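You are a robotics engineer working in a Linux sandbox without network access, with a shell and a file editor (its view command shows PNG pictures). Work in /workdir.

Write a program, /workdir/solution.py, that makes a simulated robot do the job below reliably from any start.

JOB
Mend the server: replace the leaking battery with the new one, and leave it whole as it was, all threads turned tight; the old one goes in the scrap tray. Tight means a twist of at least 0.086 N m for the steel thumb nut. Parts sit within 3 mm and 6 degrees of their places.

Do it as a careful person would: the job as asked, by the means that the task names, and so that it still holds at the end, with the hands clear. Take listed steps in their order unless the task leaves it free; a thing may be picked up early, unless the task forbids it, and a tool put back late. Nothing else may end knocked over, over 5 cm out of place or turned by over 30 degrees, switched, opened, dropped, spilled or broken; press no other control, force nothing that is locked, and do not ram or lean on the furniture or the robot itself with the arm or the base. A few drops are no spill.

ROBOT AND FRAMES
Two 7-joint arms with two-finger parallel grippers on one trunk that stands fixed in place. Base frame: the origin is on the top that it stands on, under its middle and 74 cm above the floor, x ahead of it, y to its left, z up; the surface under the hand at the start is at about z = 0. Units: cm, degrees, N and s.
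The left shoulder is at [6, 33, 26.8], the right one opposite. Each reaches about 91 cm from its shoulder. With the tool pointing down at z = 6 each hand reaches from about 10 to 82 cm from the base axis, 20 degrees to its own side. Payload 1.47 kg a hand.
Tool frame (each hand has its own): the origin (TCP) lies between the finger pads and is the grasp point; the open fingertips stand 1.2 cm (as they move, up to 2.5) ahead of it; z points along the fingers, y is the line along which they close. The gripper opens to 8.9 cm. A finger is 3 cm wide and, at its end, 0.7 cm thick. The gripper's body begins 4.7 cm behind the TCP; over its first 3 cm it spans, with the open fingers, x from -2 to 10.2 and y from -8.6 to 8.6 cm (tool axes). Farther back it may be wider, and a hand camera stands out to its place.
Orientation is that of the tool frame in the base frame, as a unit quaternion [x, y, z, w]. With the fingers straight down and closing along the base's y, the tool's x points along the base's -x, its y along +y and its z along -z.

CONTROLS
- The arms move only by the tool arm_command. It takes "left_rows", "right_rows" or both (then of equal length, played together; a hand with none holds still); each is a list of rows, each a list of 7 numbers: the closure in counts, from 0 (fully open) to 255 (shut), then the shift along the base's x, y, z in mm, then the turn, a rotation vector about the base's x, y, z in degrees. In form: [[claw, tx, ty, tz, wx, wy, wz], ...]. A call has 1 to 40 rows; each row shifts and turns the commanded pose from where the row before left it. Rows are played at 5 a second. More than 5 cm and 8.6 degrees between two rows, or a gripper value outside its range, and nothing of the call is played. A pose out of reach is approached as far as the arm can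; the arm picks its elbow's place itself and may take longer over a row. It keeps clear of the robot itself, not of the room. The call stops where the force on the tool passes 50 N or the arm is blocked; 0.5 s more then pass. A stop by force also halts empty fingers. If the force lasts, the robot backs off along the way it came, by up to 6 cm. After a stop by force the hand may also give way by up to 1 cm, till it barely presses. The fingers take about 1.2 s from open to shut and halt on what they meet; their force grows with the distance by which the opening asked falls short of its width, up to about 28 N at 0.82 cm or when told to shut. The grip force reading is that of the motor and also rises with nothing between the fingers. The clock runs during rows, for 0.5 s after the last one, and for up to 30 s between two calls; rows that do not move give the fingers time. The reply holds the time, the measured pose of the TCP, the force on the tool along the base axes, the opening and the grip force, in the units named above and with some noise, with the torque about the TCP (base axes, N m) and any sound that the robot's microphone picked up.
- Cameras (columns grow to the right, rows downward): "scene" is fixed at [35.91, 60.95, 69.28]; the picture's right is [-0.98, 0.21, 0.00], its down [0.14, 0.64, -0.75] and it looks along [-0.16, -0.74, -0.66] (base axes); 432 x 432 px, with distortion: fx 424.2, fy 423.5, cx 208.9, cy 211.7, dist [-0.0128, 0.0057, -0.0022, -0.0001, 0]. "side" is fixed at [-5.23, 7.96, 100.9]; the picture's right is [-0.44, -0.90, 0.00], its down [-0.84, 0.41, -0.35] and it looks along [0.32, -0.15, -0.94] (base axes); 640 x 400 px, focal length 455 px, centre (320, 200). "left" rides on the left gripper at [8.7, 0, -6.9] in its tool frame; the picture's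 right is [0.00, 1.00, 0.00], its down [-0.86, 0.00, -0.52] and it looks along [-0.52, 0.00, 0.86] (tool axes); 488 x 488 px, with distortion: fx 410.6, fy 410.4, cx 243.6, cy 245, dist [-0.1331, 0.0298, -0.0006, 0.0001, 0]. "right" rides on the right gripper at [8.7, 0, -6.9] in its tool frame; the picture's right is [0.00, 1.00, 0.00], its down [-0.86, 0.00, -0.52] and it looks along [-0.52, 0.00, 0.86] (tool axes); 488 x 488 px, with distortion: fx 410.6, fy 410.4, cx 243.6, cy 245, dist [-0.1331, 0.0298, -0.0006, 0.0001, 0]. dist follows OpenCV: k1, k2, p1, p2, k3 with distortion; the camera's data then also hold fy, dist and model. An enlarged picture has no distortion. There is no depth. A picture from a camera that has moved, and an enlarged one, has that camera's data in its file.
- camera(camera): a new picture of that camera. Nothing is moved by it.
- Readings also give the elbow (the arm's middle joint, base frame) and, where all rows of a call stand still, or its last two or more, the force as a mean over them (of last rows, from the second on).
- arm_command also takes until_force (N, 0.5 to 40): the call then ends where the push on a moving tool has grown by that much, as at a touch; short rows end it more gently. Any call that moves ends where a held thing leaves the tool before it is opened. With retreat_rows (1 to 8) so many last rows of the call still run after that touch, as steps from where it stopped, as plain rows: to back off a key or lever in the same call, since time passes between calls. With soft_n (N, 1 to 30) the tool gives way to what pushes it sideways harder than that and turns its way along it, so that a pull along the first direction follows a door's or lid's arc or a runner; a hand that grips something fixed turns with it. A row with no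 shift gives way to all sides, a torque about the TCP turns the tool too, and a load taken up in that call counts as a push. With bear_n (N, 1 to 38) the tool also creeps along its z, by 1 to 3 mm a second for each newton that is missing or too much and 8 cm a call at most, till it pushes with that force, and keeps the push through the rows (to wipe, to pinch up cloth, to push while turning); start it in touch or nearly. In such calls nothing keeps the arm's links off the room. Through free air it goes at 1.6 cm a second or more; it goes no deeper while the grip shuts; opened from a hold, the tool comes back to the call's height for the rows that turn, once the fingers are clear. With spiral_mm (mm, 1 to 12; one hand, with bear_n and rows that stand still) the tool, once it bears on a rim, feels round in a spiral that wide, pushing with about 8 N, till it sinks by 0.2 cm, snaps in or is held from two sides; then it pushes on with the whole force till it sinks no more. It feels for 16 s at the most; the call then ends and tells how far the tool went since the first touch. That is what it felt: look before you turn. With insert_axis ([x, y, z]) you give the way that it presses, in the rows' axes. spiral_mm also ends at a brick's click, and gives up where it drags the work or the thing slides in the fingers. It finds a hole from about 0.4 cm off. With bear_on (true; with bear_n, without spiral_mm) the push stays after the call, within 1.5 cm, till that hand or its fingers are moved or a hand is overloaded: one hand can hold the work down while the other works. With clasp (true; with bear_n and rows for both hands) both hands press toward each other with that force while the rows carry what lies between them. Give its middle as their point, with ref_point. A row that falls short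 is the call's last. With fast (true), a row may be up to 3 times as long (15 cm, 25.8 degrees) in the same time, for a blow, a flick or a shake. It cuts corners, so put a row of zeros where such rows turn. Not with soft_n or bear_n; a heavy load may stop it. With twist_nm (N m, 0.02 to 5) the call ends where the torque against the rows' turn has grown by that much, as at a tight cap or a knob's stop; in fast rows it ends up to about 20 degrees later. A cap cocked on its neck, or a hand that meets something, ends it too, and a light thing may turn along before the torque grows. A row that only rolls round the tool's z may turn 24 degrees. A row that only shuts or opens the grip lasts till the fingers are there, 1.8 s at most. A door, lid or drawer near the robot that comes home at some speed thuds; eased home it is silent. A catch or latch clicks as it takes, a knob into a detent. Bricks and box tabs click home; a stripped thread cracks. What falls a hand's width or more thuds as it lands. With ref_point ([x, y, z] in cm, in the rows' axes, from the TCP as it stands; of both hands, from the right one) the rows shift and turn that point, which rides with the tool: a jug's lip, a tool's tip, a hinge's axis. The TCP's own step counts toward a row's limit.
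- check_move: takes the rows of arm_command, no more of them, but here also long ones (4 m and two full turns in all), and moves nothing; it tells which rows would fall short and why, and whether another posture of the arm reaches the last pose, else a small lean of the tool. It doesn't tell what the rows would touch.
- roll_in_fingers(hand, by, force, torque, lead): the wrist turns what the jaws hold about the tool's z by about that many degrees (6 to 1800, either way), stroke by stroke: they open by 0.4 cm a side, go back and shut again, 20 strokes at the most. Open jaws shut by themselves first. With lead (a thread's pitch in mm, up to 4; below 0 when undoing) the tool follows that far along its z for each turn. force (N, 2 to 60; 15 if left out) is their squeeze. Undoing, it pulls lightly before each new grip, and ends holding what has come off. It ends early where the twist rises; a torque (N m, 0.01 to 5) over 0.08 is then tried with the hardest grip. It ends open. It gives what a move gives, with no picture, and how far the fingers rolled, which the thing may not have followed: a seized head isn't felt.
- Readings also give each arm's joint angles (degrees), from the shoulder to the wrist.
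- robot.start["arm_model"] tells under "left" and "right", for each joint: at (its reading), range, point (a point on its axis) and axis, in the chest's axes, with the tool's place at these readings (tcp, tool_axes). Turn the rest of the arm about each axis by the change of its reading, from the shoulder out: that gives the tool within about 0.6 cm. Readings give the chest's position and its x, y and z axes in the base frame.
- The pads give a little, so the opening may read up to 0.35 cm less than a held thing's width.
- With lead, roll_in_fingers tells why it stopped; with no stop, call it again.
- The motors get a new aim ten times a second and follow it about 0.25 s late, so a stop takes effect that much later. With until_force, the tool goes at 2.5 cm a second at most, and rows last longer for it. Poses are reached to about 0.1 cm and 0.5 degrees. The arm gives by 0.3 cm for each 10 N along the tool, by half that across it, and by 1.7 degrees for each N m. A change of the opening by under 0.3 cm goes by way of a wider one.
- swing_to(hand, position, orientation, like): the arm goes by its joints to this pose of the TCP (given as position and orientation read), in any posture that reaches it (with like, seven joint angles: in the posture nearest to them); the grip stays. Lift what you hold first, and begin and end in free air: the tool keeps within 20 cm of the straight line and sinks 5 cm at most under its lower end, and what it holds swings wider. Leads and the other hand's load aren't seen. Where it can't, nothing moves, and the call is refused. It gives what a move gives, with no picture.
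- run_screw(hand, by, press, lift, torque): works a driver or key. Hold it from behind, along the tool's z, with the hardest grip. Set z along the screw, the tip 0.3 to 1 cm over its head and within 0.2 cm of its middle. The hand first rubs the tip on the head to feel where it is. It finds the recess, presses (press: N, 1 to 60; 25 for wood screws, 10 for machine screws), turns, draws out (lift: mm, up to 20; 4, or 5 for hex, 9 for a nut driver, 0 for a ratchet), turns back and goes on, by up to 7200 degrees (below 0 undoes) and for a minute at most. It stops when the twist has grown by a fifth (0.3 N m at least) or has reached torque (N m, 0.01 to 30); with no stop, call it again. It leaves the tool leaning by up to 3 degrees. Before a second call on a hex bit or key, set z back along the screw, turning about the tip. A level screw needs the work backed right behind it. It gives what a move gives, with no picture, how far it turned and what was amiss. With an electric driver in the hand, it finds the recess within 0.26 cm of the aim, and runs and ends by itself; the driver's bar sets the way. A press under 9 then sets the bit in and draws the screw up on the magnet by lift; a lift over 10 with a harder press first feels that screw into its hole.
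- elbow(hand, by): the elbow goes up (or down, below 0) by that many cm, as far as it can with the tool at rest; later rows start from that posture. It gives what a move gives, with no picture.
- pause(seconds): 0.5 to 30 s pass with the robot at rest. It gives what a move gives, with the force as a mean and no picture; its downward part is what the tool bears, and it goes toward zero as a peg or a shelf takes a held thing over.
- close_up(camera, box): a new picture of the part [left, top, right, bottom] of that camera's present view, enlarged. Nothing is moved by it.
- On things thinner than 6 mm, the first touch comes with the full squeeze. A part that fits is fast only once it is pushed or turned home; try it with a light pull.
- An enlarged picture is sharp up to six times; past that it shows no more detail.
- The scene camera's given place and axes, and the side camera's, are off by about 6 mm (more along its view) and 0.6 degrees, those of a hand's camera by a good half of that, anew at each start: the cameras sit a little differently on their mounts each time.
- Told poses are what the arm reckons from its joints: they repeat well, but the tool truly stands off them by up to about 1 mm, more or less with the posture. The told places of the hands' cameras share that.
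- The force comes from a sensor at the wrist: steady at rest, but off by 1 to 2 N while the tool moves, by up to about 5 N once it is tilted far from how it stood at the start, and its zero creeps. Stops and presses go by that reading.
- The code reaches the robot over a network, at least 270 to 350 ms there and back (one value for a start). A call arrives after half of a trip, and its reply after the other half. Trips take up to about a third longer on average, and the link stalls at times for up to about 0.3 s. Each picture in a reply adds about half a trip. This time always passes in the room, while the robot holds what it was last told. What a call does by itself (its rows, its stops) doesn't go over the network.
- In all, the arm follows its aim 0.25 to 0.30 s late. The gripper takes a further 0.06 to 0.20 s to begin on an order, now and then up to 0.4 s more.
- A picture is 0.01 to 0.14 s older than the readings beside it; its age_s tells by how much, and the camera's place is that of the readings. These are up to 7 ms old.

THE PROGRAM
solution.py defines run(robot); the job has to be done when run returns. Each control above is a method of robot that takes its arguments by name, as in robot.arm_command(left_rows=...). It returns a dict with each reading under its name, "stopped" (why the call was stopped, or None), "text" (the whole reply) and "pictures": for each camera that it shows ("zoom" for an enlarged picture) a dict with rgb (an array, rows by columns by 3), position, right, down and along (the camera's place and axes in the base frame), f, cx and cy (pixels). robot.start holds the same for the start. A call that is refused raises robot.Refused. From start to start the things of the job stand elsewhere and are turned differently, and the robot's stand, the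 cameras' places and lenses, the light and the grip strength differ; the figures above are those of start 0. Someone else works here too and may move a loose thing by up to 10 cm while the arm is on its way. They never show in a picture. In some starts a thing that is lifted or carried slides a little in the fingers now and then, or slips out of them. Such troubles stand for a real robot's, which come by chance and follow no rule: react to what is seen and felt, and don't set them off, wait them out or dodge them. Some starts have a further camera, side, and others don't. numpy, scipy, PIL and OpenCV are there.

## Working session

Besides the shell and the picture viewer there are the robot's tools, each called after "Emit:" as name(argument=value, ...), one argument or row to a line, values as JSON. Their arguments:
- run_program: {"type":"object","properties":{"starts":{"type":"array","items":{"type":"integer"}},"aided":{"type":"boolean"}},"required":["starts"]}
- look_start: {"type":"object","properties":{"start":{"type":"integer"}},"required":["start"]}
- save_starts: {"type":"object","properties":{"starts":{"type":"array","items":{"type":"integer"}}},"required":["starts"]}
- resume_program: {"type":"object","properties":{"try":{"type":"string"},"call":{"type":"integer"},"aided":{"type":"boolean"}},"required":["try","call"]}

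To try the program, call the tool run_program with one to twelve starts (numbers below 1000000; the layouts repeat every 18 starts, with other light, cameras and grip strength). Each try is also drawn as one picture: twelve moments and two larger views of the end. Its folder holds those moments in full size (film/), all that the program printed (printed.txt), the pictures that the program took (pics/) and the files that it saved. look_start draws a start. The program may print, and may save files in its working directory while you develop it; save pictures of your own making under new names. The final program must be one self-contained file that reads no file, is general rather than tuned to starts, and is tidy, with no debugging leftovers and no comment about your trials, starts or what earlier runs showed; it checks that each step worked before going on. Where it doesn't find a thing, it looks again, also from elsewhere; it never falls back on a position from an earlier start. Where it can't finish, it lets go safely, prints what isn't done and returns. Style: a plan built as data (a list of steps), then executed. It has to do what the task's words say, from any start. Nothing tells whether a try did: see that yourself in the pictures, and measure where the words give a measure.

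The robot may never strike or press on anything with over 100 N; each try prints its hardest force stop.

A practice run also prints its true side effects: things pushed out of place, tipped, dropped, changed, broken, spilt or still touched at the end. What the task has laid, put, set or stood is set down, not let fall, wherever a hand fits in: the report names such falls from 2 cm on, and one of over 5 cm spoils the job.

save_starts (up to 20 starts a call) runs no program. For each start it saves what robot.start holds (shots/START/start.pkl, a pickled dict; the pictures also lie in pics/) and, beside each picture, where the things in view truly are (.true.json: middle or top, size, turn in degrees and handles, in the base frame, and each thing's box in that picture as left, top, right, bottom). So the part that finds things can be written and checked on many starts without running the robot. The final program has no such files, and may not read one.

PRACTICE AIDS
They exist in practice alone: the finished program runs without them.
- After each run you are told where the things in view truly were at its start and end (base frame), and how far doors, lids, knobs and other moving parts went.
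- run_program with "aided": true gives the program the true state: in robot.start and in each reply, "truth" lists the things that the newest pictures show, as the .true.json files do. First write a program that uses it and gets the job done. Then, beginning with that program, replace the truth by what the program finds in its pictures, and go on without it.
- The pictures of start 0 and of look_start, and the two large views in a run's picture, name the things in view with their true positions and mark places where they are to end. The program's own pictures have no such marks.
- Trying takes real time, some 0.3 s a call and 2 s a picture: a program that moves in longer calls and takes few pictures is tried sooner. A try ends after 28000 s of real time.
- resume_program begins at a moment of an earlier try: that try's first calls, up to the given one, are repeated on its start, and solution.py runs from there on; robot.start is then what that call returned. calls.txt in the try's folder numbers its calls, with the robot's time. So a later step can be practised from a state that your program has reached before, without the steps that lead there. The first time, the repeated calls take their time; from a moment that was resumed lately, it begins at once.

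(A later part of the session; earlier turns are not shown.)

View /workdir/view/a.png

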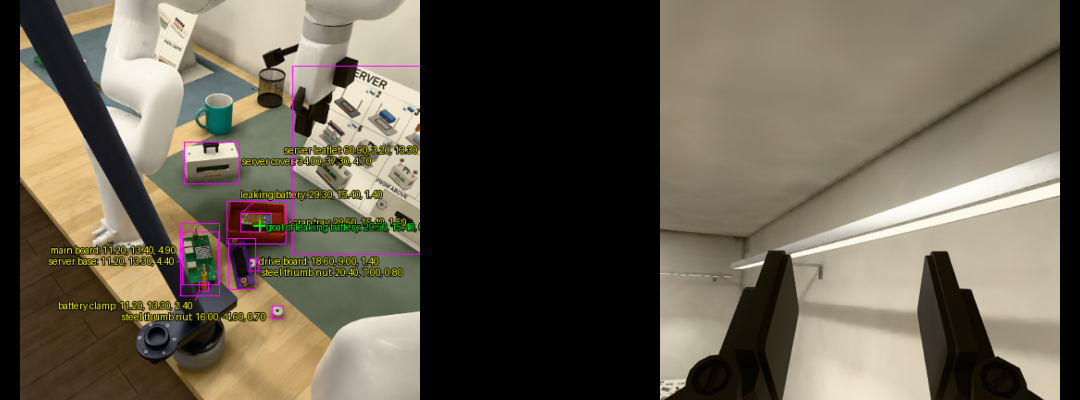

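```bash
cd /workdir/dev; sed -n '/    def depth/,/^$/p;/^def inside/,/^def pinches/p' src/2_shapes.py; sed -n '/^def upright/,/^$/p;/^def hanging/,/^$/p;/^def apply/,/^$/p' src/1_geom.py; cat util.py | head -20; cat drop2.py
```

```text
    def depth(self, points):
        """How far inside the prism the points are; negative outside."""
        return (self.offsets - points @ self.normals.T).min(-1)

def inside(bodies, points):
    """How deep the points lie in any of the (pose, prisms) pairs; negative outside."""
    return np.max([prism.depth(local) for pose, prisms in bodies
                   for local in [apply(inv(pose), points)] for prism in prisms], axis=0)


def fingertip(opening):
    """How far the fingertips stand ahead of the TCP."""
    return np.sqrt(5.5 ** 2 - (opening / 2 - 0.9) ** 2) - 3.0


@cache
def closing_hand(width):
    """Prisms, in the tool's frame, round the room that a hand takes up to close on that width."""
    tip, inner, outer = fingertip(width), width / 2 + 0.3, (width + FINGER_ROOM) / 2
    fingers = [slab(wide, outer + thick - inner, tip - back, tip - front, y=side * (outer + thick + inner) / 2)
               for wide, thick, front, back in ((2.6, 0.9, 0, 2), (3, 1.8, 2, 4.5), (3.6, 3.4, 4.5, 9))
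               for side in (-1, 1)]
    return [*fingers, slab(4, 8, -8, -4.7), slab(8, 8, -18, -8), slab(8, 4, -10, -4.7, x=6.5)]


def clash(poses, width, bodies):
    """How deep a hand that closes on that width cuts into (pose, prisms) pairs, at each pose."""
    hand = closing_hand(width)
    own = np.concatenate([prism.edges[::3, :3] for prism in hand])
    theirs = np.concatenate([apply(pose, prism.edges[::2, :3]) for pose, prisms in bodies for prism in prisms])
    return np.maximum(inside(bodies, apply(poses, own)).max(-1),
                      inside([(np.eye(4), hand)], apply(inv(poses), theirs)).max(-1))


def holds(point, width, turns=(0, 180), cost=0.0):
    """Exact grips from straight above that close on that width, with the fingertips at the point."""
    return [Grip(hanging(*point[:2], point[2] + fingertip(width), turn), width, cost, True) for turn in turns]


def pinches(point, width, turn=(0, 0, 0)):
def upright(x, y, z, yaw):
    """A level pose, or a stack of them if arrays are given."""
    cos, sin = np.cos(np.radians(yaw)), np.sin(np.radians(yaw))
    cells = np.broadcast_arrays(cos, -sin, 0, x, sin, cos, 0, y, 0, 0, 1, z, 0, 0, 0, 1)
    return np.stack(cells, -1).reshape(*cells[0].shape, 4, 4)

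def hanging(x, y, z, yaw):
    """The tool with its fingers straight down and its camera toward yaw."""
    return upright(x, y, z, yaw) @ np.diag([1.0, -1.0, -1.0, 1.0])

def apply(poses, points):
    """The points as moved by a pose, or by each of a stack of poses."""
    return np.asarray(points, float) @ poses[..., :3, :3].swapaxes(-1, -2) + poses[..., None, :3, 3]

import numpy as np, cv2, json, pickle, glob
from PIL import Image
from mont import mont
def loadpic(f):
    j=json.load(open(f[:-4]+'.json'))
    p={k:(np.array(v,float) if isinstance(v,list) else v) for k,v in j.items()}
    p['rgb']=np.array(Image.open(f).convert('RGB'));p['file']=f
    return p
def proj(pic,P):
    d=np.atleast_2d(P)-pic['position']
    z=d@pic['along']
    x=d@pic['right']/z;y=d@pic['down']/z
    bad=(z<=0)|(x*x+y*y>1.3)
    if 'dist' in pic:
        k1,k2,p1,p2,k3=pic['dist'];r=x*x+y*y;g=1+k1*r+k2*r*r
        x,y=x*g+2*p1*x*y+p2*(r+2*x*x),y*g+p1*(r+2*y*y)+2*p2*x*y
    u=np.c_[pic['cx']+pic['f']*x,pic['cy']+pic.get('fy',pic['f'])*y];u[bad]=-1e4
    return u
def ortho(pic,xr=(-15,85),yr=(-105,75),res=0.4,z=0):
    X,Y=np.meshgrid(np.arange(xr[1],xr[0],-res),np.arange(yr[1],yr[0],-res),indexing='ij')

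# ======== dev: inject slips
_rng=np.random.default_rng();_done=set();_tv=Job.travel
_ODDS={k:0.0 for k,_,_ in PARTS}
def _travel(s,pose):
    arm=s.arm;part=arm.load
    if part and (part.name,_S['step']) not in _done:
        _done.add((part.name,_S['step']))
        if _rng.random()<_ODDS[part.name]:
            path=s.way_to(pose);s.require(path)
            ks=[i for i,p in enumerate(path) if norm(p[:2,3]-s.server.pose[:2,3])<13 or _rng.random()<0.2] or [0];k=int(_rng.choice(ks))
            if k>30: arm.play(path[:k-20]);path=path[k-20:];k=20
            path=(path+[path[-1]]*3)[:k+3];rows=arm.rows(path);arm.set_fingers(arm.opening+1.5)
            for r in rows[arm.side+'_rows'][k:]: r[0]=arm.closure
            arm.read(s.robot.arm_command(**rows));arm.aim=arm.tool;part.place=arm.tool@arm.held;arm.load=None;part.lost,part.examined=True,False
            raise Setback(f"the {part.name} slipped (injected)")
    return _tv(s,pose)
Job.travel=_travel
_at2=Job.attempt
def _att(s,step): _S['step']=step.words;return _at2(s,step)
Job.attempt=_att
_vr=Job.views_round;_vf=Job.view_from
def _viewsround(s,thing,h,way=1):
    _S['zoom']=thing if thing.kind is NUT and way<0 else None
    try: return _vr(s,thing,h,way)
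    finally: _S['zoom']=None
def _viewfrom(s,pose):
    v=_vf(s,pose)
    if _S.get('zoom') and _ZOOM:
        u,w=v.project(_S['zoom'].middle).clip(80,407).astype(int).tolist()
        p=s.robot.close_up(camera=s.arm.side,box=[u-80,w-80,u+80,w+80])['pictures']['zoom'];p['rgb']=cv2.imencode('.png',np.array(p['rgb'],np.uint8))[1]
        _pk.dump((v.n,p),open('zooms.pkl','ab'))
    return v
Job.views_round=_viewsround;Job.view_from=_viewfrom;_ZOOM=True
```

```bash
cd /workdir/dev; ls; wc -l src/*; cat mk.sh; cat src/5_job.py
```

```text
cal14.pkl
drop1.py
drop2.py
drops.pkl
ed.py
holds.pkl
kin.py
lg.sh
lib0.py
loc.pkl
mk.sh
mont.py
old
p2.py
probe1.py
rp.py
sh.sh
shim.py
sol.py
src
t1.py
t10.py
t11.py
t12.py
t13.py
t14.py
t15.py
t16.py
t17.py
t18.py
t19.py
t2.py
t20.py
t21.py
t22.py
t23.py
t24.py
t25.py
t3.py
t4.py
t5.py
t6.py
t7.py
t8.py
t9.py
tz.py
util.py
v0.py
vw.py
   24 src/0_head.py
  108 src/1_geom.py
  342 src/2_shapes.py
  269 src/3_see.py
  123 src/3b_locate.py
  334 src/4_arm.py
  794 src/5_job.py
 1994 total
#!/bin/bash
cd /workdir/dev
cat src/*.py > sol.py
if [ "$1" = final ]; then cp sol.py ../solution.py; else (cat sol.py shim.py; echo "_STOP='$1'") > ../solution.py; fi
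python -m pyflakes sol.py 2>/dev/null; python -c "import sol" && wc -l sol.py
# ---------------------------------------------------------------------------- the job

AGREES, ROUGHLY_AGREES = 0.38, 0.3
LOOKOUTS = [(EASY_REACH, 45, -1), (36, 5, 1)]
AMONG_THINGS = 14.0
GENTLE_PACE = 0.15
SEATED = 0.25
TIGHT = 0.14
SWEEP_STEP = 10.0
BEARING_DOWN = 0.18
DETOUR = 5.0
BLOCKED = 45.0
OVERHANG = 2.5
NUT_ROOM = 0.9
NUT_OPENING = NUT_WIDTH + NUT_ROOM

PARTS = [
    ("server", BASE, None),
    ("scrap tray", TRAY, None),
    ("new battery", NEW_BATTERY, shift(z=1)),
    ("leaking battery", OLD_BATTERY, shift(z=1)),
    ("battery clamp", CLAMP, shift(z=1)),
    ("main board", MAIN_BOARD, shift(z=3.8)),
    ("drive board", DRIVE_BOARD, shift(z=6)),
    ("cover", COVER, shift(z=1)),
    ("left nut", NUT, shift(-ROD_X, 0, 7.8)),
    ("right nut", NUT, shift(ROD_X, 0, 7.8)),
]

Choice = namedtuple("Choice", "cost stance grip goal final")


class Job:
    def __init__(self, robot):
        self.robot = robot
        self.arms = [Arm(robot, side) for side in ("right", "left")]
        self.stances = [Stance(arm, flip) for flip in (0, 1, -1) for arm in self.arms]
        self.stance, self.view = None, None
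        self.glances = itertools.cycle((0, 18, -18))
        self.bench = Bench(self.arms)
        self.parts = {name: Part(name, kind, seat) for name, kind, seat in PARTS}
        self.server, self.tray, self.spare, *built_in = self.parts.values()
        for part in built_in:
            part.join(self.server)

    @property
    def arm(self):
        return self.stance.arm if self.stance else self.arms[0]

    # ---- getting about

    def standing(self, *but):
        return [part for part in self.parts.values() if part.place is not None and not part.host
                and part is not self.arm.load and part not in but]

    def relief(self, *but):
        return self.bench.relief(self.standing(*but))

    def rise(self, poses, margin=1):
        """How far the hand and its load must rise from the poses to be clear of everything."""
        points = hand_points(self.arm.opening)
        if self.arm.load:
            points = np.r_[points, apply(self.arm.held, self.arm.load.kind.bulk)]
        return self.bench.overlap(self.relief(), poses, points, margin) + 1.5

    def hover(self, pose, least=0.0):
        """The lowest pose over the given one that is clear of everything."""
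        return shift(z=max(min(self.rise(pose), HIGH - pose[2, 3]), least)) @ pose

    def awkwardness(self, stance, poses, opening, relief, lift=0.0):
        """The cost of working at these poses: strain on the arm, and things in the hand's way."""
        bench, cost = self.bench, np.array(stance.leaning(poses))
        for rise, back in ((lift, 0), (0, WRIST_BACK)):
            usable = np.isfinite(cost)
            cost[usable] += stance.strain(shift(z=rise) @ erect(poses[usable], back), bench.right_limit) / 2
        usable, points = np.isfinite(cost), hand_points(opening)
        if usable.any():
            poses = poses[usable]
            from_column = norm(apply(poses, points)[..., :2] - stance.arm.base, axis=-1).min(-1)
            cost[usable] += (np.interp(from_column, (7, 7.7, 9.5), (40, 1, 0))
                             + 20 * bench.overlap(relief, poses, points, 0).clip(0, 2)
                             + bench.overlap(relief, poses, points, 2).clip(0, 1)
                             + 20 * bench.overlap(relief.clip(0, 18), poses, WRIST_POINTS, 2).clip(0, 2))
            if stance.flipped:
                cost[usable] += bench.overlap(relief, stance.forearm(poses), np.zeros((1, 3)), 7).clip(0, 2)
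        return cost

    def way_to(self, pose, floor=0):
        """The poses that lead there, a row apart, over that height and whatever stands between."""
        arm = self.arm
        route = self.stance.route(arm.aim, pose)
        needed = np.clip(self.rise(route), floor, HIGH)
        if arm.load:
            needed = ndimage.maximum_filter1d(needed, 3)
            needed[[0, -1]] = np.maximum(needed[[0, -1]], (arm.aim[2, 3], pose[2, 3]))
            steps = np.arange(len(route))
            route[:, 2, 3] = (needed - 2.5 * abs(steps - steps[:, None])).max(1)
        else:
            route[:, 2, 3] = np.maximum(np.linspace(arm.aim[2, 3], pose[2, 3], len(route)), needed.max())
        return line(arm.aim, *route, pose)

    def travel(self, pose):
        """Go there by the lowest way that the arm can take, feeling the way down among the things."""
        arm = self.arm
        path = self.require(*(self.way_to(pose, floor) for floor in (0, 12, 22)))
        heights = np.array([arm.aim, *path])[:, 2, 3]
        brink = np.flatnonzero(heights > min(heights.max(), AMONG_THINGS) - 0.5)[-1]
        arm.play(path[:brink])
        arm.feel_along(path[brink:])

    def require(self, *paths):
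        """The first of the paths that the arm can follow."""
        for path in filter(self.arm.reaches, paths):
            return path
        self.stance.balks.append(paths[0][-1])
        raise Setback(f"the {self.arm.side} arm cannot reach there")

    def adopt(self, stance):
        """Work on in that stance; while the arms change over, there is none."""
        if stance is not self.stance:
            self.withdraw()
            for arm in self.arms:
                if arm is not stance.arm:
                    arm.park()
            stance.enter()
            self.stance = stance

    def change_cost(self, stance):
        return (0.8 * (stance is not self.stance) + 0.5 * (not stance.arm.calibrated)
                + 2.5 * stance.flipped + stance.setbacks ** 2 / 2)

    # ---- looking

    def view_from(self, pose):
        arm = self.arm
        if not arm.load:
            arm.set_fingers(WIDE_OPEN)
        self.travel(pose)
        self.view = arm.picture()
        if arm.load:
            for prism in arm.load.prisms:
                self.view.mask(apply(arm.tool @ arm.held, prism.corners), 6)
        if arm.cast is not None:
            self.bench.carve(self.view)
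        return self.view

    def panorama(self):
        """Views of the whole bench from high up, with both hands, each time in other directions."""
        views, turns = [], around(110, 55) + next(self.glances)
        for stance, (radius, bearing, way) in itertools.product(self.stances[:2], LOOKOUTS):
            self.adopt(stance)
            arm = self.arm
            poses = stance.pose(radius, bearing * arm.inward, HIGH, way * arm.inward * turns)
            fan = [self.view_from(pose) for pose in poses[np.isfinite(stance.strain(poses, self.bench.right_limit))]]
            if arm.cast is None:
                arm.cast = colour_cast(fan)
                for view in fan:
                    view.cast = arm.cast
                    self.bench.carve(view)
            views += fan
        return views

    def ring(self, stance, thing, height, ahead):
        """The poses round a thing, facing it from above, that a stance can take, in their order."""
        poses = hanging(*thing.middle[:2], height, np.arange(0, 360, 15)) @ shift(x=ahead)
        bearing, outs = stance.polar(thing.pose)[1], around(8, 4)
        poses = np.array([spin(bearing) @ shift(x=out) @ spin(-bearing) @ poses for out in outs])
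        cost = self.awkwardness(stance, poses, WIDE_OPEN, self.relief()) + 3 * (self.rise(poses, 2) > 0)
        best = (cost + np.abs(outs)[:, None] / 10).argmin(0), range(poses.shape[1])
        poses = poses[best][cost[best] < 3]
        return sorted(poses, key=lambda pose: stance.polar(pose)[3])

    def views_from(self, poses, count):
        """Views from so many of the poses, spread evenly, as far as the arm gets to them."""
        views, untried = [], list(range(len(poses)))
        for wanted in np.linspace(0, len(poses) - 1, count):
            for index in sorted(untried, key=lambda index: abs(index - wanted))[:4]:
                untried.remove(index)
                if self.arm.reaches(self.way_to(poses[index])):
                    views.append(self.view_from(poses[index]))
                    break
        return views

    def views_round(self, thing, height, way=1):
        """Views from round a thing's place, in the stance that has most room there."""
        self.adopt(max([self.stance] if self.arm.load else self.stances, key=lambda stance:
                       min(len(self.ring(stance, thing, height, 7)), 8) - self.change_cost(stance)))
        if thing.seat is not None:
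            self.calibrate(thing)
        return self.views_from(self.ring(self.stance, thing, height, 7)[::way], 4)

    def twins(self, thing):
        return [part for part in self.parts.values() if part.kind is thing.kind and part is not thing]

    def recognise(self, views, thing, centre, radius):
        """Find a thing on which at least two of the views agree, and note its place."""
        for guess in [guess for guess in sightings(views, thing, centre, radius) if self.bench.is_open(guess)][:4]:
            top = apply(guess, thing.kind.bulk * (1, 1, 0) + UP * thing.height)
            showing = sorted((view for view in views if view.shows(top).mean() > 0.45),
                             key=lambda view: norm(gap(view.pose, guess)[:3]) / view.shows(top).mean() ** 2)
            found = sorted((match([view], thing, guess, 1.2) for view in showing[:4]), key=lambda pair: -pair[1])
            for (pose, share), (other, other_share) in itertools.combinations(found, 2):
                if share > AGREES and other_share > ROUGHLY_AGREES and near(pose, other, 2.5, 5):
                    thing.found(pose, thing.place)
                    return True
        return False

    def search(self, views, part, places, guesses):
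        for view, twin in itertools.product(views, self.twins(part)):
            view.mask(twin.corners, 2)
        return Search(views, part.kind, [thing.body for thing in self.standing(part)]).run(places, guesses)

    def locate(self, views, part, centre, radius):
        """Like recognise, for a part that may have fallen; what the views suggest is seen from close by."""
        before, undone = part.place, THREAD_LENGTH * part.kind.round
        seat = self.server.pose @ part.seat @ shift(z=undone)
        places = self.bench.places[ndimage.minimum_filter(self.bench.heights, 3) < 3]
        left = places[norm(places - centre, axis=1) < radius]
        guesses = [seat, *(match(views, part, guess, 1.2)[0] for guess in sightings(views, part, centre, radius)[:3])]
        for _ in range(3):
            part.place, _ = self.search(views, part, left, guesses)
            close = self.views_round(part, part.corners[:, 2].max() + 11, -1)
            nearby = places[norm(places - part.middle[:2], axis=1) < 4]
            if len(close) > 1 and len(nearby):
                pose, share = self.search(close, part, nearby, [part.place])
                if share > 0.5:
                    part.found(part.kind.grounded(pose), before)
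                    if pose[2, 2] > 0.98 and near(part.pose, seat, 0.35, 180 if part.kind.round else 5):
                        part.join(self.server, undone)
                    return True
            left, guesses = left[norm(left - part.middle[:2], axis=1) > 3], []
        part.place = before
        return False

    def find(self, thing):
        """Look for a thing round where it was, and failing that, all over the bench."""
        seek, centre = self.recognise if thing.seat is None else self.locate, thing.middle[:2]
        views = self.views_round(thing, 27)
        if views and seek(views, thing, centre, 17):
            return
        if self.arm.load:
            self.lay_aside(self.arm.load)
        if not seek(self.panorama(), thing, centre, 45):
            raise Setback(f"the {thing.name} is nowhere to be seen")

    def vantage(self, thing, pose):
        """A pose near the given one from which the camera sees the thing past fingers and load."""
        arm = self.arm
        opening = arm.opening if arm.load else WIDE_OPEN
        offsets = grid((0, -3, -6, -9, 3, 6), (0, -4, 4, -8, 8, -12, 12), (0, -3, -7))
        poses = self.hover(erect(pose), 2) @ upright(*offsets.T, 0)
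        sight = View(self.robot.start["pictures"][arm.side], arm.mount)
        sight.told = arm.camera
        for corners in finger_corners(opening):
            sight.mask(corners, 6)
        for prism in arm.load.prisms if arm.load else ():
            sight.mask(apply(arm.held, prism.corners), 6)
        points = apply(thing.pose, np.concatenate([prism.edges[::7, :3] for prism in thing.prisms]))
        clear = cv2.blur(sight.clear, (41, 41), borderType=cv2.BORDER_CONSTANT)
        shown = sample(clear, sight.project(apply(inv(poses), points))).mean(1)
        cost = (0.1 * self.awkwardness(self.stance, poses, opening, self.relief()) - shown
                + 0.1 * self.rise(poses).clip(0) + 0.012 * norm(offsets, axis=1))
        return self.hover(poses[cost.argmin()])

    def inspect(self, thing, pose):
        """Measure where exactly a thing stands, from near the pose at which it is to be worked on."""
        views = [self.view_from(self.vantage(thing, pose))]
        found, share = match(views, thing, thing.pose, 0.8 if thing.examined else 1.6)
        if share < AGREES or likeness(views, thing, found) < 0.25:
            thing.lost = True
            raise Setback(f"the {thing.name} is not where it was")
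        thing.place = found
        settle_facing(views, thing)

    def calibrate(self, thing):
        """Learn how the camera truly sits on the hand, from views all round a thing that stands."""
        arm, wanted = self.arm, thing
        if arm.calibrated:
            return
        if not thing.stands:
            thing = max(self.standing(wanted), key=lambda other: other.stands * (
                min(len(self.ring(self.stance, other, other.height + 4, -1)), 14) - 4 * other.kind.round
                + min(norm(other.middle - wanted.middle), 16)))
        views = (self.views_from(self.ring(self.stance, thing, thing.height + 13, 7), 3)
                 + self.views_from(self.ring(self.stance, thing, thing.height + 4, -1)[::-1], 4))
        if len(views) < 4:
            raise Setback(f"the {arm.side} hand has no room round the {thing.name}")
        alone = [match([view], thing, thing.pose, 1.5, LEVEL) for view in views]
< truncated lines 352-516 >
...(grasped, pace=GENTLE_PACE, until_force=2 * TOUCH)
        return False

    def pick(self, part, choice):
        """Take a part up as chosen; False if, seen from close by, it lies differently."""
        self.adopt(choice.stance)
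        host, before = part.host, part.pose
        self.calibrate(host or part)
        self.inspect(host or part, before @ choice.grip.pose)
        if not near(before, part.pose, *((3, 15) if choice.cost < DETOUR else (0.5, 5))):
            return False
        grip = choice.grip._replace(exact=choice.grip.exact and part.square)
        self.grasp(part, grip)
        part.leave()
        self.take_up(part, grip)
        if not self.lifts():
            self.arm.load = None
            if host:
                part.join(host)
            raise Setback(f"the {part.name} sticks")
        return True

    def lower(self, goal, above, force=TOUCH):
        """Lower the load to that height over its goal, or until it touches; gives its height."""
        arm = self.arm
        arm.go(shift(z=above) @ goal @ inv(arm.held), pace=GENTLE_PACE, until_force=force)
        return arm.load.pose[2, 3] - goal[2, 3]

    def poise(self, goal, above):
        """Bring the load exactly over its goal, allowing for how it sits in the fingers."""
        arm = self.arm
        self.travel(self.hover(goal @ inv(arm.held), 2))
        self.measure_hold()
        self.require(line(arm.aim, goal @ inv(arm.held)))
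        arm.settle(shift(z=above) @ goal @ inv(arm.held))

    def release(self, room=FINGER_ROOM):
        """Open the fingers by that much, draw them back and raise the hand clear."""
        arm = self.arm
        arm.load = None
        arm.fingers(min(arm.opening + room, WIDE_OPEN))
        back = arm.aim @ shift(z=-np.clip(self.hover(arm.aim)[2, 3] - arm.aim[2, 3], 0, 3))
        arm.go(back, self.hover(back))

    def set_down(self, part, goal):
        arm = self.arm
        rise = shortfall(goal @ inv(arm.held), arm.opening)
        self.poise(goal, rise + (3.2 if part.kind is OLD_BATTERY else 2.2))
        height = self.lower(goal, -0.9)
        part.place, part.undone = shift(z=height * (height > rise + 0.6)) @ goal, 0.0
        part.lost = not arm.grip.exact or abs(height - rise) > 0.6
        self.release()
        if part.lost:
            self.find(part)

    def insert(self, part, seat, depth):
        """Lower the load into the server until it rests at that height over the seat."""
        arm = self.arm
        for _ in range(2):
            self.inspect(self.server, self.server.pose @ seat @ inv(arm.held))
            goal = self.server.pose @ seat
            self.poise(goal, max(part.kind.entry, part.height - 1.8) + 0.4)
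            height = self.lower(goal, depth - 0.45)
            for radius in (0.15, 0.3):
                if height > depth + SEATED / 2:
                    arm.feel_round(radius)
                    height = self.lower(at_height(part.pose, goal[2, 3]), depth - 0.45, 2 * TOUCH)
            if abs(height - depth) <= SEATED:
                return
            arm.go(self.hover(arm.aim, 2), pace=0.5)
        self.lay_aside(part)
        raise Setback(f"the {part.name} does not go into the server")

    def sits(self, part):
        """Look whether a part sits in its place in the server."""
        self.inspect(self.server, at_height(self.arm.aim, 0))
        rest = self.server.kind.prisms + [prism for other in self.server.stack if other is not part
                                          for prism in other.seated]
        pose, share = fit([self.view], part.prisms, part.pose, (0.1, 0.1, 0.1, 1, 1, 2),
                          [(self.server.pose, rest)])
        return share > ROUGHLY_AGREES and near(pose, part.pose, 0.25, 4)

    # ---- nuts

    def sweep(self, stance, nut):
        """The longest run of hand turns that are free at a nut, clockwise end first, and its cost."""
        radius, bearing, height, _ = stance.polar(
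            self.server.pose @ nut.seat @ shift(z=nut.undone) @ NUT.holds[0].pose)
        poses = stance.pose(radius, bearing, height, around(150, SWEEP_STEP))
        cost = self.awkwardness(stance, poses, NUT_WIDTH + FINGER_ROOM, self.relief(self.server), 5)
        runs, count = ndimage.label(cost < 6)
        if not count:
            return poses[:0], np.inf
        run = runs == np.bincount(runs)[1:].argmax() + 1
        return poses[run], np.median(cost[run]) + 60 / run.sum()

    def stroke(self, nut, way):
        """The pose to begin turning a nut at (way is 1 to undo it), and how far the hand can turn."""
        sweep = self.sweep(self.stance, nut)[0]
        poses = list(sweep[::way])
        while poses and not self.arm.reaches(self.way_to(poses[0])):
            del poses[0]
        while poses and not self.arm.reaches(self.way_to(poses[0]) + poses):
            del poses[-1]
        if len(poses) < 6:
            self.stance.balks += list(sweep)
            raise Setback(f"the {self.arm.side} hand has no room to turn the {nut.name}")
        return poses[0], SWEEP_STEP * (len(poses) - 1)

    def take_hold(self, nut, way):
        """Grip a nut on its rod, ready to turn it that way; gives the angle of a stroke."""
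        self.adopt(min(self.stances, key=lambda stance: self.sweep(stance, nut)[1]
                       + self.change_cost(stance)))
        self.calibrate(self.server)
        pose, angle = self.stroke(nut, way)
        grip = NUT.holds[0]._replace(pose=inv(nut.pose) @ pose)
        self.inspect(self.server, pose @ spin(-20 * way))
        self.grasp(nut, grip)
        return angle

    def turns_tight(self):
        """Grip the nut and turn it on in small steps; True once the measured twist is high enough.

        The hand bears down a little meanwhile, so that the server does not turn along.
        """
        arm = self.arm

        def twist_after(angle):
            arm.go(arm.aim @ spin(angle))
            return arm.torque[2]

        zero = np.mean([twist_after(0) for _ in range(3)])
        arm.fingers(0)
        arm.go(shift(z=-BEARING_DOWN) @ arm.aim)
        twists, tight = [], False
        while not tight and len(twists) < 20 and (len(twists) < 10 or np.mean(twists[-4:]) > 0.04):
            twists.append(twist_after(3) - zero)
            tight = sum(twists[-2:]) / 2 > TIGHT or sum(twists[-5:]) / 5 > 0.8 * TIGHT
        arm.go(shift(z=BEARING_DOWN) @ arm.aim)
        arm.fingers(NUT_OPENING)
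        return tight

    def comes_off(self):
        """Pull lightly at the gripped nut; if its thread holds it, go back."""
        gripping = self.arm.aim
        held = self.arm.go(shift(z=0.7) @ gripping, pace=0.08, until_force=2.5)
        if held:
            self.arm.go(gripping)
        return not held

    # ---- the steps

    def survey(self):
        self.withdraw()
        self.bench = Bench(self.arms)
        views = self.panorama()
        for thing in (self.server, self.tray, self.spare):
            if not self.recognise(views, thing, (25, 0), 70):
                raise Setback(f"the {thing.name} is nowhere to be seen")
            self.bench.heights[self.bench.under(thing, 2 + thing.height / 4)] = 0
        self.adopt(min(self.stances, key=lambda stance: self.change_cost(stance) + min(
            self.sweep(stance, self.parts[nut])[1] for nut in NUTS)))
        self.calibrate(self.server)

    def unscrew(self, nut):
        """Turn a nut off its rod. One that has fallen onto the rod binds, unless first turned in."""
        stroke = self.take_hold(nut, 1)
        arm, lead = self.arm, stroke / 360 * THREAD_LEAD
        if nut.undone >= THREAD_LENGTH:
            arm.roll(NUT_OPENING, stroke)
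            arm.roll(0, -stroke, -lead)
            nut.undone -= lead
        turned = nut.undone / THREAD_LEAD * 360
        while turned < 2 * THREAD_ANGLE:
            before, nut.undone = nut.undone, min(nut.undone + lead, THREAD_LENGTH)
            if arm.roll(0, stroke, nut.undone - before, twist_nm=TIGHT if before else 1.0):
                raise Setback(f"the {nut.name} binds")
            turned += stroke
            if abs(arm.opening - NUT_WIDTH) > 0.35:
                raise Setback(f"the fingers lost the {nut.name}")
            if turned > THREAD_ANGLE + 60 and self.comes_off():
                nut.leave()
                nut.place = arm.tool @ inv(NUT.holds[0].pose)
                self.take_up(nut, NUT.holds[0])
                arm.go(self.hover(arm.aim), pace=1)
                return
            arm.roll(NUT_OPENING, -stroke)
        raise Setback(f"the {nut.name} does not come off")

    def take_off(self, nut):
        if nut.host:
            self.unscrew(nut)
        self.lay_aside(nut)

    def lay_aside(self, part):
        if part not in self.standing() or not part.stands or self.crowded(part):
            self.set_down(part, self.fetch(part, *self.spots(part)))

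    def scrapped(self, part):
        return (part in self.standing()
                and inside([(self.tray.pose, TRAY.prisms)], part.corners * (1, 1, 0.5)).min() > -0.1)

    def scrap(self, part):
        if not self.scrapped(part):
            x, yaw = grid((0, -1, 1), range(0, 360, 30)).T
            places = upright(x, 0, 0.3, yaw)
            goal = self.fetch(part, self.tray.pose @ places, 0.2 * abs(x) + 0.3 * (yaw % 180 > 0), self.tray)
            place = inv(self.tray.pose) @ goal
            self.inspect(self.tray, goal @ inv(self.arm.held))
            self.set_down(part, self.tray.pose @ place)
            self.inspect(part, at_height(self.arm.aim, 0))
        if not self.scrapped(part):
            raise Setback(f"the {part.name} does not lie in the tray")

    def put_in(self, part):
        if part.host and self.sits(part):
            return
        self.fetch(part, (self.server.pose @ part.seat)[None], np.zeros(1), self.server)
        self.insert(part, part.seat, 0)
        part.join(self.server)
        self.release()
        if not self.sits(part):
            raise Setback(f"the {part.name} does not sit right")

    def start_nut(self, nut):
        seats = self.server.pose @ nut.seat @ spin(np.arange(0, 360, 30))
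        self.fetch(nut, seats, np.zeros(len(seats)), self.server)
        arm = self.arm
        pose, angle = self.stroke(nut, -1)
        self.insert(nut, nut.seat @ spin(yaw_of(pose @ arm.held) - yaw_of(self.server.pose)), THREAD_LENGTH)
        turns, axis = span(0, -angle, 8), frame(origin=nut.pose[:3, 3])
        path = list(axis @ upright(0, 0, turns / 360 * THREAD_LEAD - 0.04, turns) @ inv(axis) @ arm.aim)
        while len(path) > 2 and not arm.reaches(path):
            del path[-2:]
        arm.play(path, twist_nm=0.12)
        if self.comes_off():
            self.lay_aside(nut)
            raise Setback(f"the thread has not taken the {nut.name}")
        nut.join(self.server, THREAD_LENGTH + turns[len(path) - 1] / 360 * THREAD_LEAD)
        self.release(NUT_ROOM)

    def tighten(self, nut):
        stroke = self.take_hold(nut, -1)
        arm, start = self.arm, shift(z=-nut.undone) @ self.arm.aim
        for _ in range(int(2 * THREAD_ANGLE / stroke)):
            snug = arm.roll(0, -stroke, -min(stroke / 360 * THREAD_LEAD, nut.undone), twist_nm=0.09)
            turned = (yaw_of(start) - yaw_of(arm.tool) + 20) % 360 - 20
            nut.undone = max(nut.undone - turned / 360 * THREAD_LEAD, 0)
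            if snug:
                arm.fingers(NUT_OPENING)
                arm.go(shift(z=nut.undone) @ start @ spin(turned))
            arm.roll(NUT_OPENING, turned)
            if snug:
                if self.turns_tight():
                    nut.undone = 0.0
                    self.release(0)
                    if not self.sits(nut):
                        raise Setback(f"the {nut.name} is not down on the cover")
                    return
                arm.go(shift(z=nut.undone) @ start)
        raise Setback(f"the {nut.name} does not get tight")

    def put_on(self, nut):
        if not nut.host:
            self.start_nut(nut)
        self.tighten(nut)

    def withdraw(self):
        """Leave the stance by its gate, or where the arm cannot get there, straight up."""
        if self.stance:
            arm, path = self.arm, self.way_to(self.stance.gate)
            self.stance = None
            arm.play(path if arm.reaches(path) else line(arm.aim, at_height(arm.aim, HIGH)))

    # ---- setbacks

    def recover(self):
        """Get the hand clear, and find whatever is no longer where it was."""
        load = self.arm.load
        if load and not self.lifts():
            load.lost = True
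        if self.stance and (not load or load.lost):
            self.release(NUT_ROOM)
        for part in self.parts.values():
            if part.lost:
                self.find(part)

    def attempt(self, step):
        """Carry out a step, trying again after setbacks; gives the last of them if it fails."""
        trouble = None
        for stance in self.stances:
            stance.balks, stance.setbacks = [], 0
        for _ in range(ATTEMPTS):
            try:
                if trouble:
                    self.recover()
                return step.action(self, *(self.parts[name] for name in step.parts))
            except (Setback, self.robot.Refused) as setback:
                trouble = setback
                if self.stance:
                    self.stance.setbacks += 1
        return trouble

    def give_up(self):
        try:
            if self.arm.load:
                self.lay_aside(self.arm.load)
            if self.stance:
                self.release(NUT_ROOM)
                self.withdraw()
        except (Setback, self.robot.Refused) as setback:
            print(f"Could not clear up: {setback}.")


# ---------------------------------------------------------------------------- the plan

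Step = namedtuple("Step", "words action parts", defaults=[()])

ATTEMPTS = 8
NUTS = ["left nut", "right nut"]
LAYERS = ["cover", "drive board", "main board", "battery clamp"]
PLAN = [
    Step("find the server, the new battery and the scrap tray", Job.survey),
    *(Step(f"unscrew the {nut} and lay it aside", Job.take_off, [nut]) for nut in NUTS),
    *(Step(f"lay the {layer} aside", Job.lay_aside, [layer]) for layer in LAYERS),
    Step("put the leaking battery in the scrap tray", Job.scrap, ["leaking battery"]),
    Step("put in the new battery", Job.put_in, ["new battery"]),
    *(Step(f"put back the {layer}", Job.put_in, [layer]) for layer in reversed(LAYERS)),
    *(Step(f"screw the {nut} on tight", Job.put_on, [nut]) for nut in NUTS),
    Step("take the hands clear", Job.withdraw),
]


def run(robot):
    job = Job(robot)
    for index, step in enumerate(PLAN):
        trouble = job.attempt(step)
        if trouble:
            job.give_up()
            print(f"Stopped: {trouble}. Not done: {'; '.join(left.words for left in PLAN[index:])}.")
            return
    print("The server is mended.")
```

```bash
cd /workdir/dev; sed -n 288,462p src/5_job.py
```

```text
        alone = [match([view], thing, thing.pose, 1.5, LEVEL) for view in views]
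        views = [view for view, (_, share) in zip(views, alone) if share > ROUGHLY_AGREES]
        poses = [pose for pose, share in alone if share > ROUGHLY_AGREES]
        if len(views) >= 4:
            rows = np.concatenate([np.c_[np.eye(3, 2), -view.told[:3, :3]] for view in views])
            solved = np.linalg.lstsq(rows, np.ravel([pose[:3, 3] for pose in poses]), rcond=0.05)[0]
            for view in views:
                view.mount = shift(*solved[2:])
            pose = upright(*solved[:2], 0, yaw_of(poses[-1]))
            pose, share = fit(views, thing.prisms, pose, (1, 1, 0.001, 0.1, 0.1, 5, *MOUNT_SLACK),
                              reaches=(9, 7, 5, 4, 3, 2, 2))
            if share > AGREES:
                thing.place = pose
                settle_facing(views, thing)
                arm.mount, arm.calibrated = views[0].mount, True
                return
        thing.lost = True
        raise Setback(f"the views of the {thing.name} do not agree")

    def measure_hold(self):
        """See whether the load has sunk or tipped between the fingers since it was taken up."""
        arm, kind = self.arm, self.arm.load.kind
        view, pinch = arm.picture(), shift(z=fingertip(arm.opening) - 0.5) @ twist([0, 0, 0, *ALONG_Z])
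        tip = 0 if kind.round else 14 / kind.size[0]
        best = np.zeros(4)
        for slides in (grid([0], span(-0.3, 1.2, 0.05), [0], np.unique(around(12, 1) * tip)),
                       grid(around(0.24, 0.04), around(0.24, 0.04), [0], np.unique(around(1.5, 0.5) * tip))):
            slides = best + slides
            mismatch = arm.imprint.mismatch(view, arm.tool @ pinch @ upright(*slides.T) @ inv(pinch) @ arm.held)
            best = slides[(mismatch + np.abs(slides) @ (0.3, 0.1, 0, 0.004)).argmin()]
        arm.held = pinch @ upright(*best) @ inv(pinch) @ arm.held

    # ---- choosing

    def crowded(self, part):
        """Whether another thing of the job is close to the part."""
        round_it = self.bench.under(part, 2.5)
        return any((round_it & self.bench.under(other, 0)).any() for other in self.standing(part))

    def spots(self, part, rest=np.eye(4), pitch=2):
        """Free places on the bench for a part that rests that way up, and what speaks against each."""
        bench, centre = self.bench, self.server.pose[:2, 3]
        free = np.minimum(ndimage.distance_transform_edt(self.relief(part) + bench.columns == 0),
                          ndimage.distance_transform_edt(bench.heights < 7) - OVERHANG)
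        x, y, yaw = grid(span(8, 52, pitch), centre[1] + around(44, pitch), range(0, 360, 30)).T
        poses = upright(x, y, 0, yaw)[y > bench.right_limit + 3] @ rest
        points = apply(poses, part.kind.bulk)
        room, from_server = bench.lookup(free, points).min(1), norm(points[..., :2] - centre, axis=2)
        taken = ndimage.maximum_filter(self.relief(part, self.server), 7) > 0
        crossed = bench.lookup(taken, np.linspace(centre, poses[:, :2, 3], 10)).mean(0)
        tall = apply(rest, part.kind.corners)[:, 2].max() > 5
        cost = (0.3 * (6 + 6 * tall - room).clip(0) + 0.5 * tall * (13 - from_server.min(1)).clip(0)
                + 0.06 * from_server.mean(1) + 2 * crossed)
        return poses[room >= 3], cost[room >= 3]

    def handling(self, ways, poses, relief, lift=9.0):
        """The costs of taking a part from each pose and of putting it there, each (stance, grip) way.

        Where the fingers would meet the bench first, the hand stays a little higher.
        """
        taking, putting = np.full((2, len(ways), len(poses)), np.inf, np.float32)
        for row, (stance, grip) in enumerate(ways if len(poses) else ()):
            tool = poses[0] @ grip.pose
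            rise = shortfall(tool, grip.width)
            if tool[2, 2] < -0.4 and rise < 1.4:
                putting[row] = 3 * rise + self.awkwardness(stance, shift(z=rise) @ poses @ grip.pose,
                                                           grip.width + FINGER_ROOM, relief, lift)
                taking[row] = putting[row] + (grip.cost if rise < 0.35 else np.inf)
        return taking, putting

    def choose(self, part, goals, costs, host, detours=False):
        """The first move on the least awkward way of a part to one of the goals.

        With detours, any grip may serve, and the part may be set down on the way, any way up.
        """
        arm, kind = self.arm, part.kind
        ways = list(itertools.product(self.stances, kind.grips if detours else kind.holds))
        lifts = {self.server: max(kind.entry + 2, 5)}
        if arm.load is part:
            first = np.r_[np.full(len(ways), np.inf), 0]
            ways.append((self.stance, arm.grip._replace(pose=inv(arm.held))))
        else:
            first = self.handling(ways, part.pose[None], self.bench.relief([]), lifts.get(part.host, 9))[0][:, 0]
            first[[bool(part.host) and not grip.exact for _, grip in ways]] = np.inf
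            others = [thing.body for thing in self.standing(part, part.host)]
            for row in np.flatnonzero(np.isfinite(first)):
                stance, grip = ways[row]
                depth = clash(part.pose @ grip.pose, grip.width, others)
                first[row] += (self.change_cost(stance) + np.interp(depth, (-1.5, -0.3, 0, 0.3), (0, 1, 10, 60))
                               + 4 * part.missed_widths.count(grip.width) ** 3)
        direct = costs + self.handling(ways, goals, self.relief(part, host), lifts.get(host, 9))[1]
        direct[[bool(host) and not grip.exact for _, grip in ways]] = np.inf
        onward, places = direct, goals
        if detours:
            relays = [self.spots(part, rest, 4) for rest in kind.rests]
            taking, putting = np.dstack([self.handling(ways, spots, self.relief(part)) for spots, _ in relays])
            spots, spot_costs = map(np.concatenate, zip(*relays))
            places = np.r_[goals, spots]
            for _ in range(3):
                rest_of_way = (taking + onward.min(1, keepdims=True, initial=np.inf)).min(0)
                onward = np.c_[direct, putting + spot_costs + DETOUR + rest_of_way]
        total = first[:, None] + onward
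        if host and not (arm.load is part or part.square):
            total[:, :len(goals)] = np.inf
        if not np.isfinite(total).any():
            return Choice(np.inf, None, None, None, False)
        row, column = np.unravel_index(total.argmin(), total.shape)
        return Choice(total.min(), *ways[row], places[column], column < len(goals))

    def fetch(self, part, goals, costs, host=None):
        """Take a part up so that it can be put at one of the goals, and tell which."""
        for _ in range(8):
            choice = self.choose(part, goals, costs, host)
            if choice.cost > 2 * DETOUR:
                few = slice(None, None, 5 if len(goals) > 500 else 1)
                choice = min(choice, self.choose(part, goals[few], costs[few], host, detours=True),
                             key=lambda choice: choice.cost)
            crowding = [other for other in self.standing(self.server, self.tray)
                        if other.stands and self.crowded(other)]
            if choice.cost > BLOCKED and crowding and not (self.arm.load or part.square):
                self.lay_aside(crowding[0])
                continue
            if not choice.stance:
                break
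            if self.arm.load is part or self.pick(part, choice):
                if choice.final:
                    return choice.goal
                self.set_down(part, choice.goal)
        raise Setback(f"no arm can bring the {part.name} to its place")

    # ---- handling

    def grasp(self, part, grip):
        arm, pose = self.arm, part.pose @ grip.pose
        pose = shift(z=shortfall(pose, grip.width)) @ pose
        start = pose @ shift(z=apply(inv(pose), part.corners)[:, 2].min() - 3)
        arm.fingers(grip.width + FINGER_ROOM)
        self.travel(self.hover(start))
        self.require(line(arm.aim, start, pose))
        if part.square:
            arm.settle(start)
        if arm.go(start, pose, pace=0.4, until_force=2 * TOUCH):
            self.stance.balks.append(pose)
            raise Setback(f"the hand met something on its way to the {part.name}")
        arm.fingers(0)
        if abs(arm.opening - grip.width) > 0.35:
            part.missed_widths.append(grip.width)
            raise Setback(f"the fingers missed the {part.name}")
        part.missed_widths = []

    def take_up(self, part, grip):
        """Note the gripped part as the arm's load, and how it sits and looks in the fingers."""
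        arm = self.arm
        along, _, depth = (inv(arm.tool) @ part.pose @ grip.pose)[:3, 3]
        arm.load, arm.grip, arm.held = part, grip, shift(along, 0, depth) @ inv(grip.pose)
        arm.imprint = Imprint(arm.picture(), arm.tool @ arm.held, part.prisms)

    def lifts(self):
        """Ease the load off what it lies on, square to itself or else straight up; False if it sticks."""
        arm, part, grasped = self.arm, self.arm.load, self.arm.aim
        square = part.pose[:3, 2] * np.sign(part.pose[2, 2])
        for way in [square, UP] if 0.15 < square[2] < 0.99 else [UP]:
            eased = shift(*way * np.clip(self.rise(grasped) - 1, 0, 0.6 * part.height)) @ grasped
            if not arm.go(eased, self.hover(eased), pace=0.5, until_force=5):
                return True
            arm.go(grasped, pace=GENTLE_PACE, until_force=2 * TOUCH)
        return False

    def pick(self, part, choice):
        """Take a part up as chosen; False if, seen from close by, it lies differently."""
        self.adopt(choice.stance)
        host, before = part.host, part.pose
        self.calibrate(host or part)
        self.inspect(host or part, before @ choice.grip.pose)
        if not near(before, part.pose, *((3, 15) if choice.cost < DETOUR else (0.5, 5))):
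```

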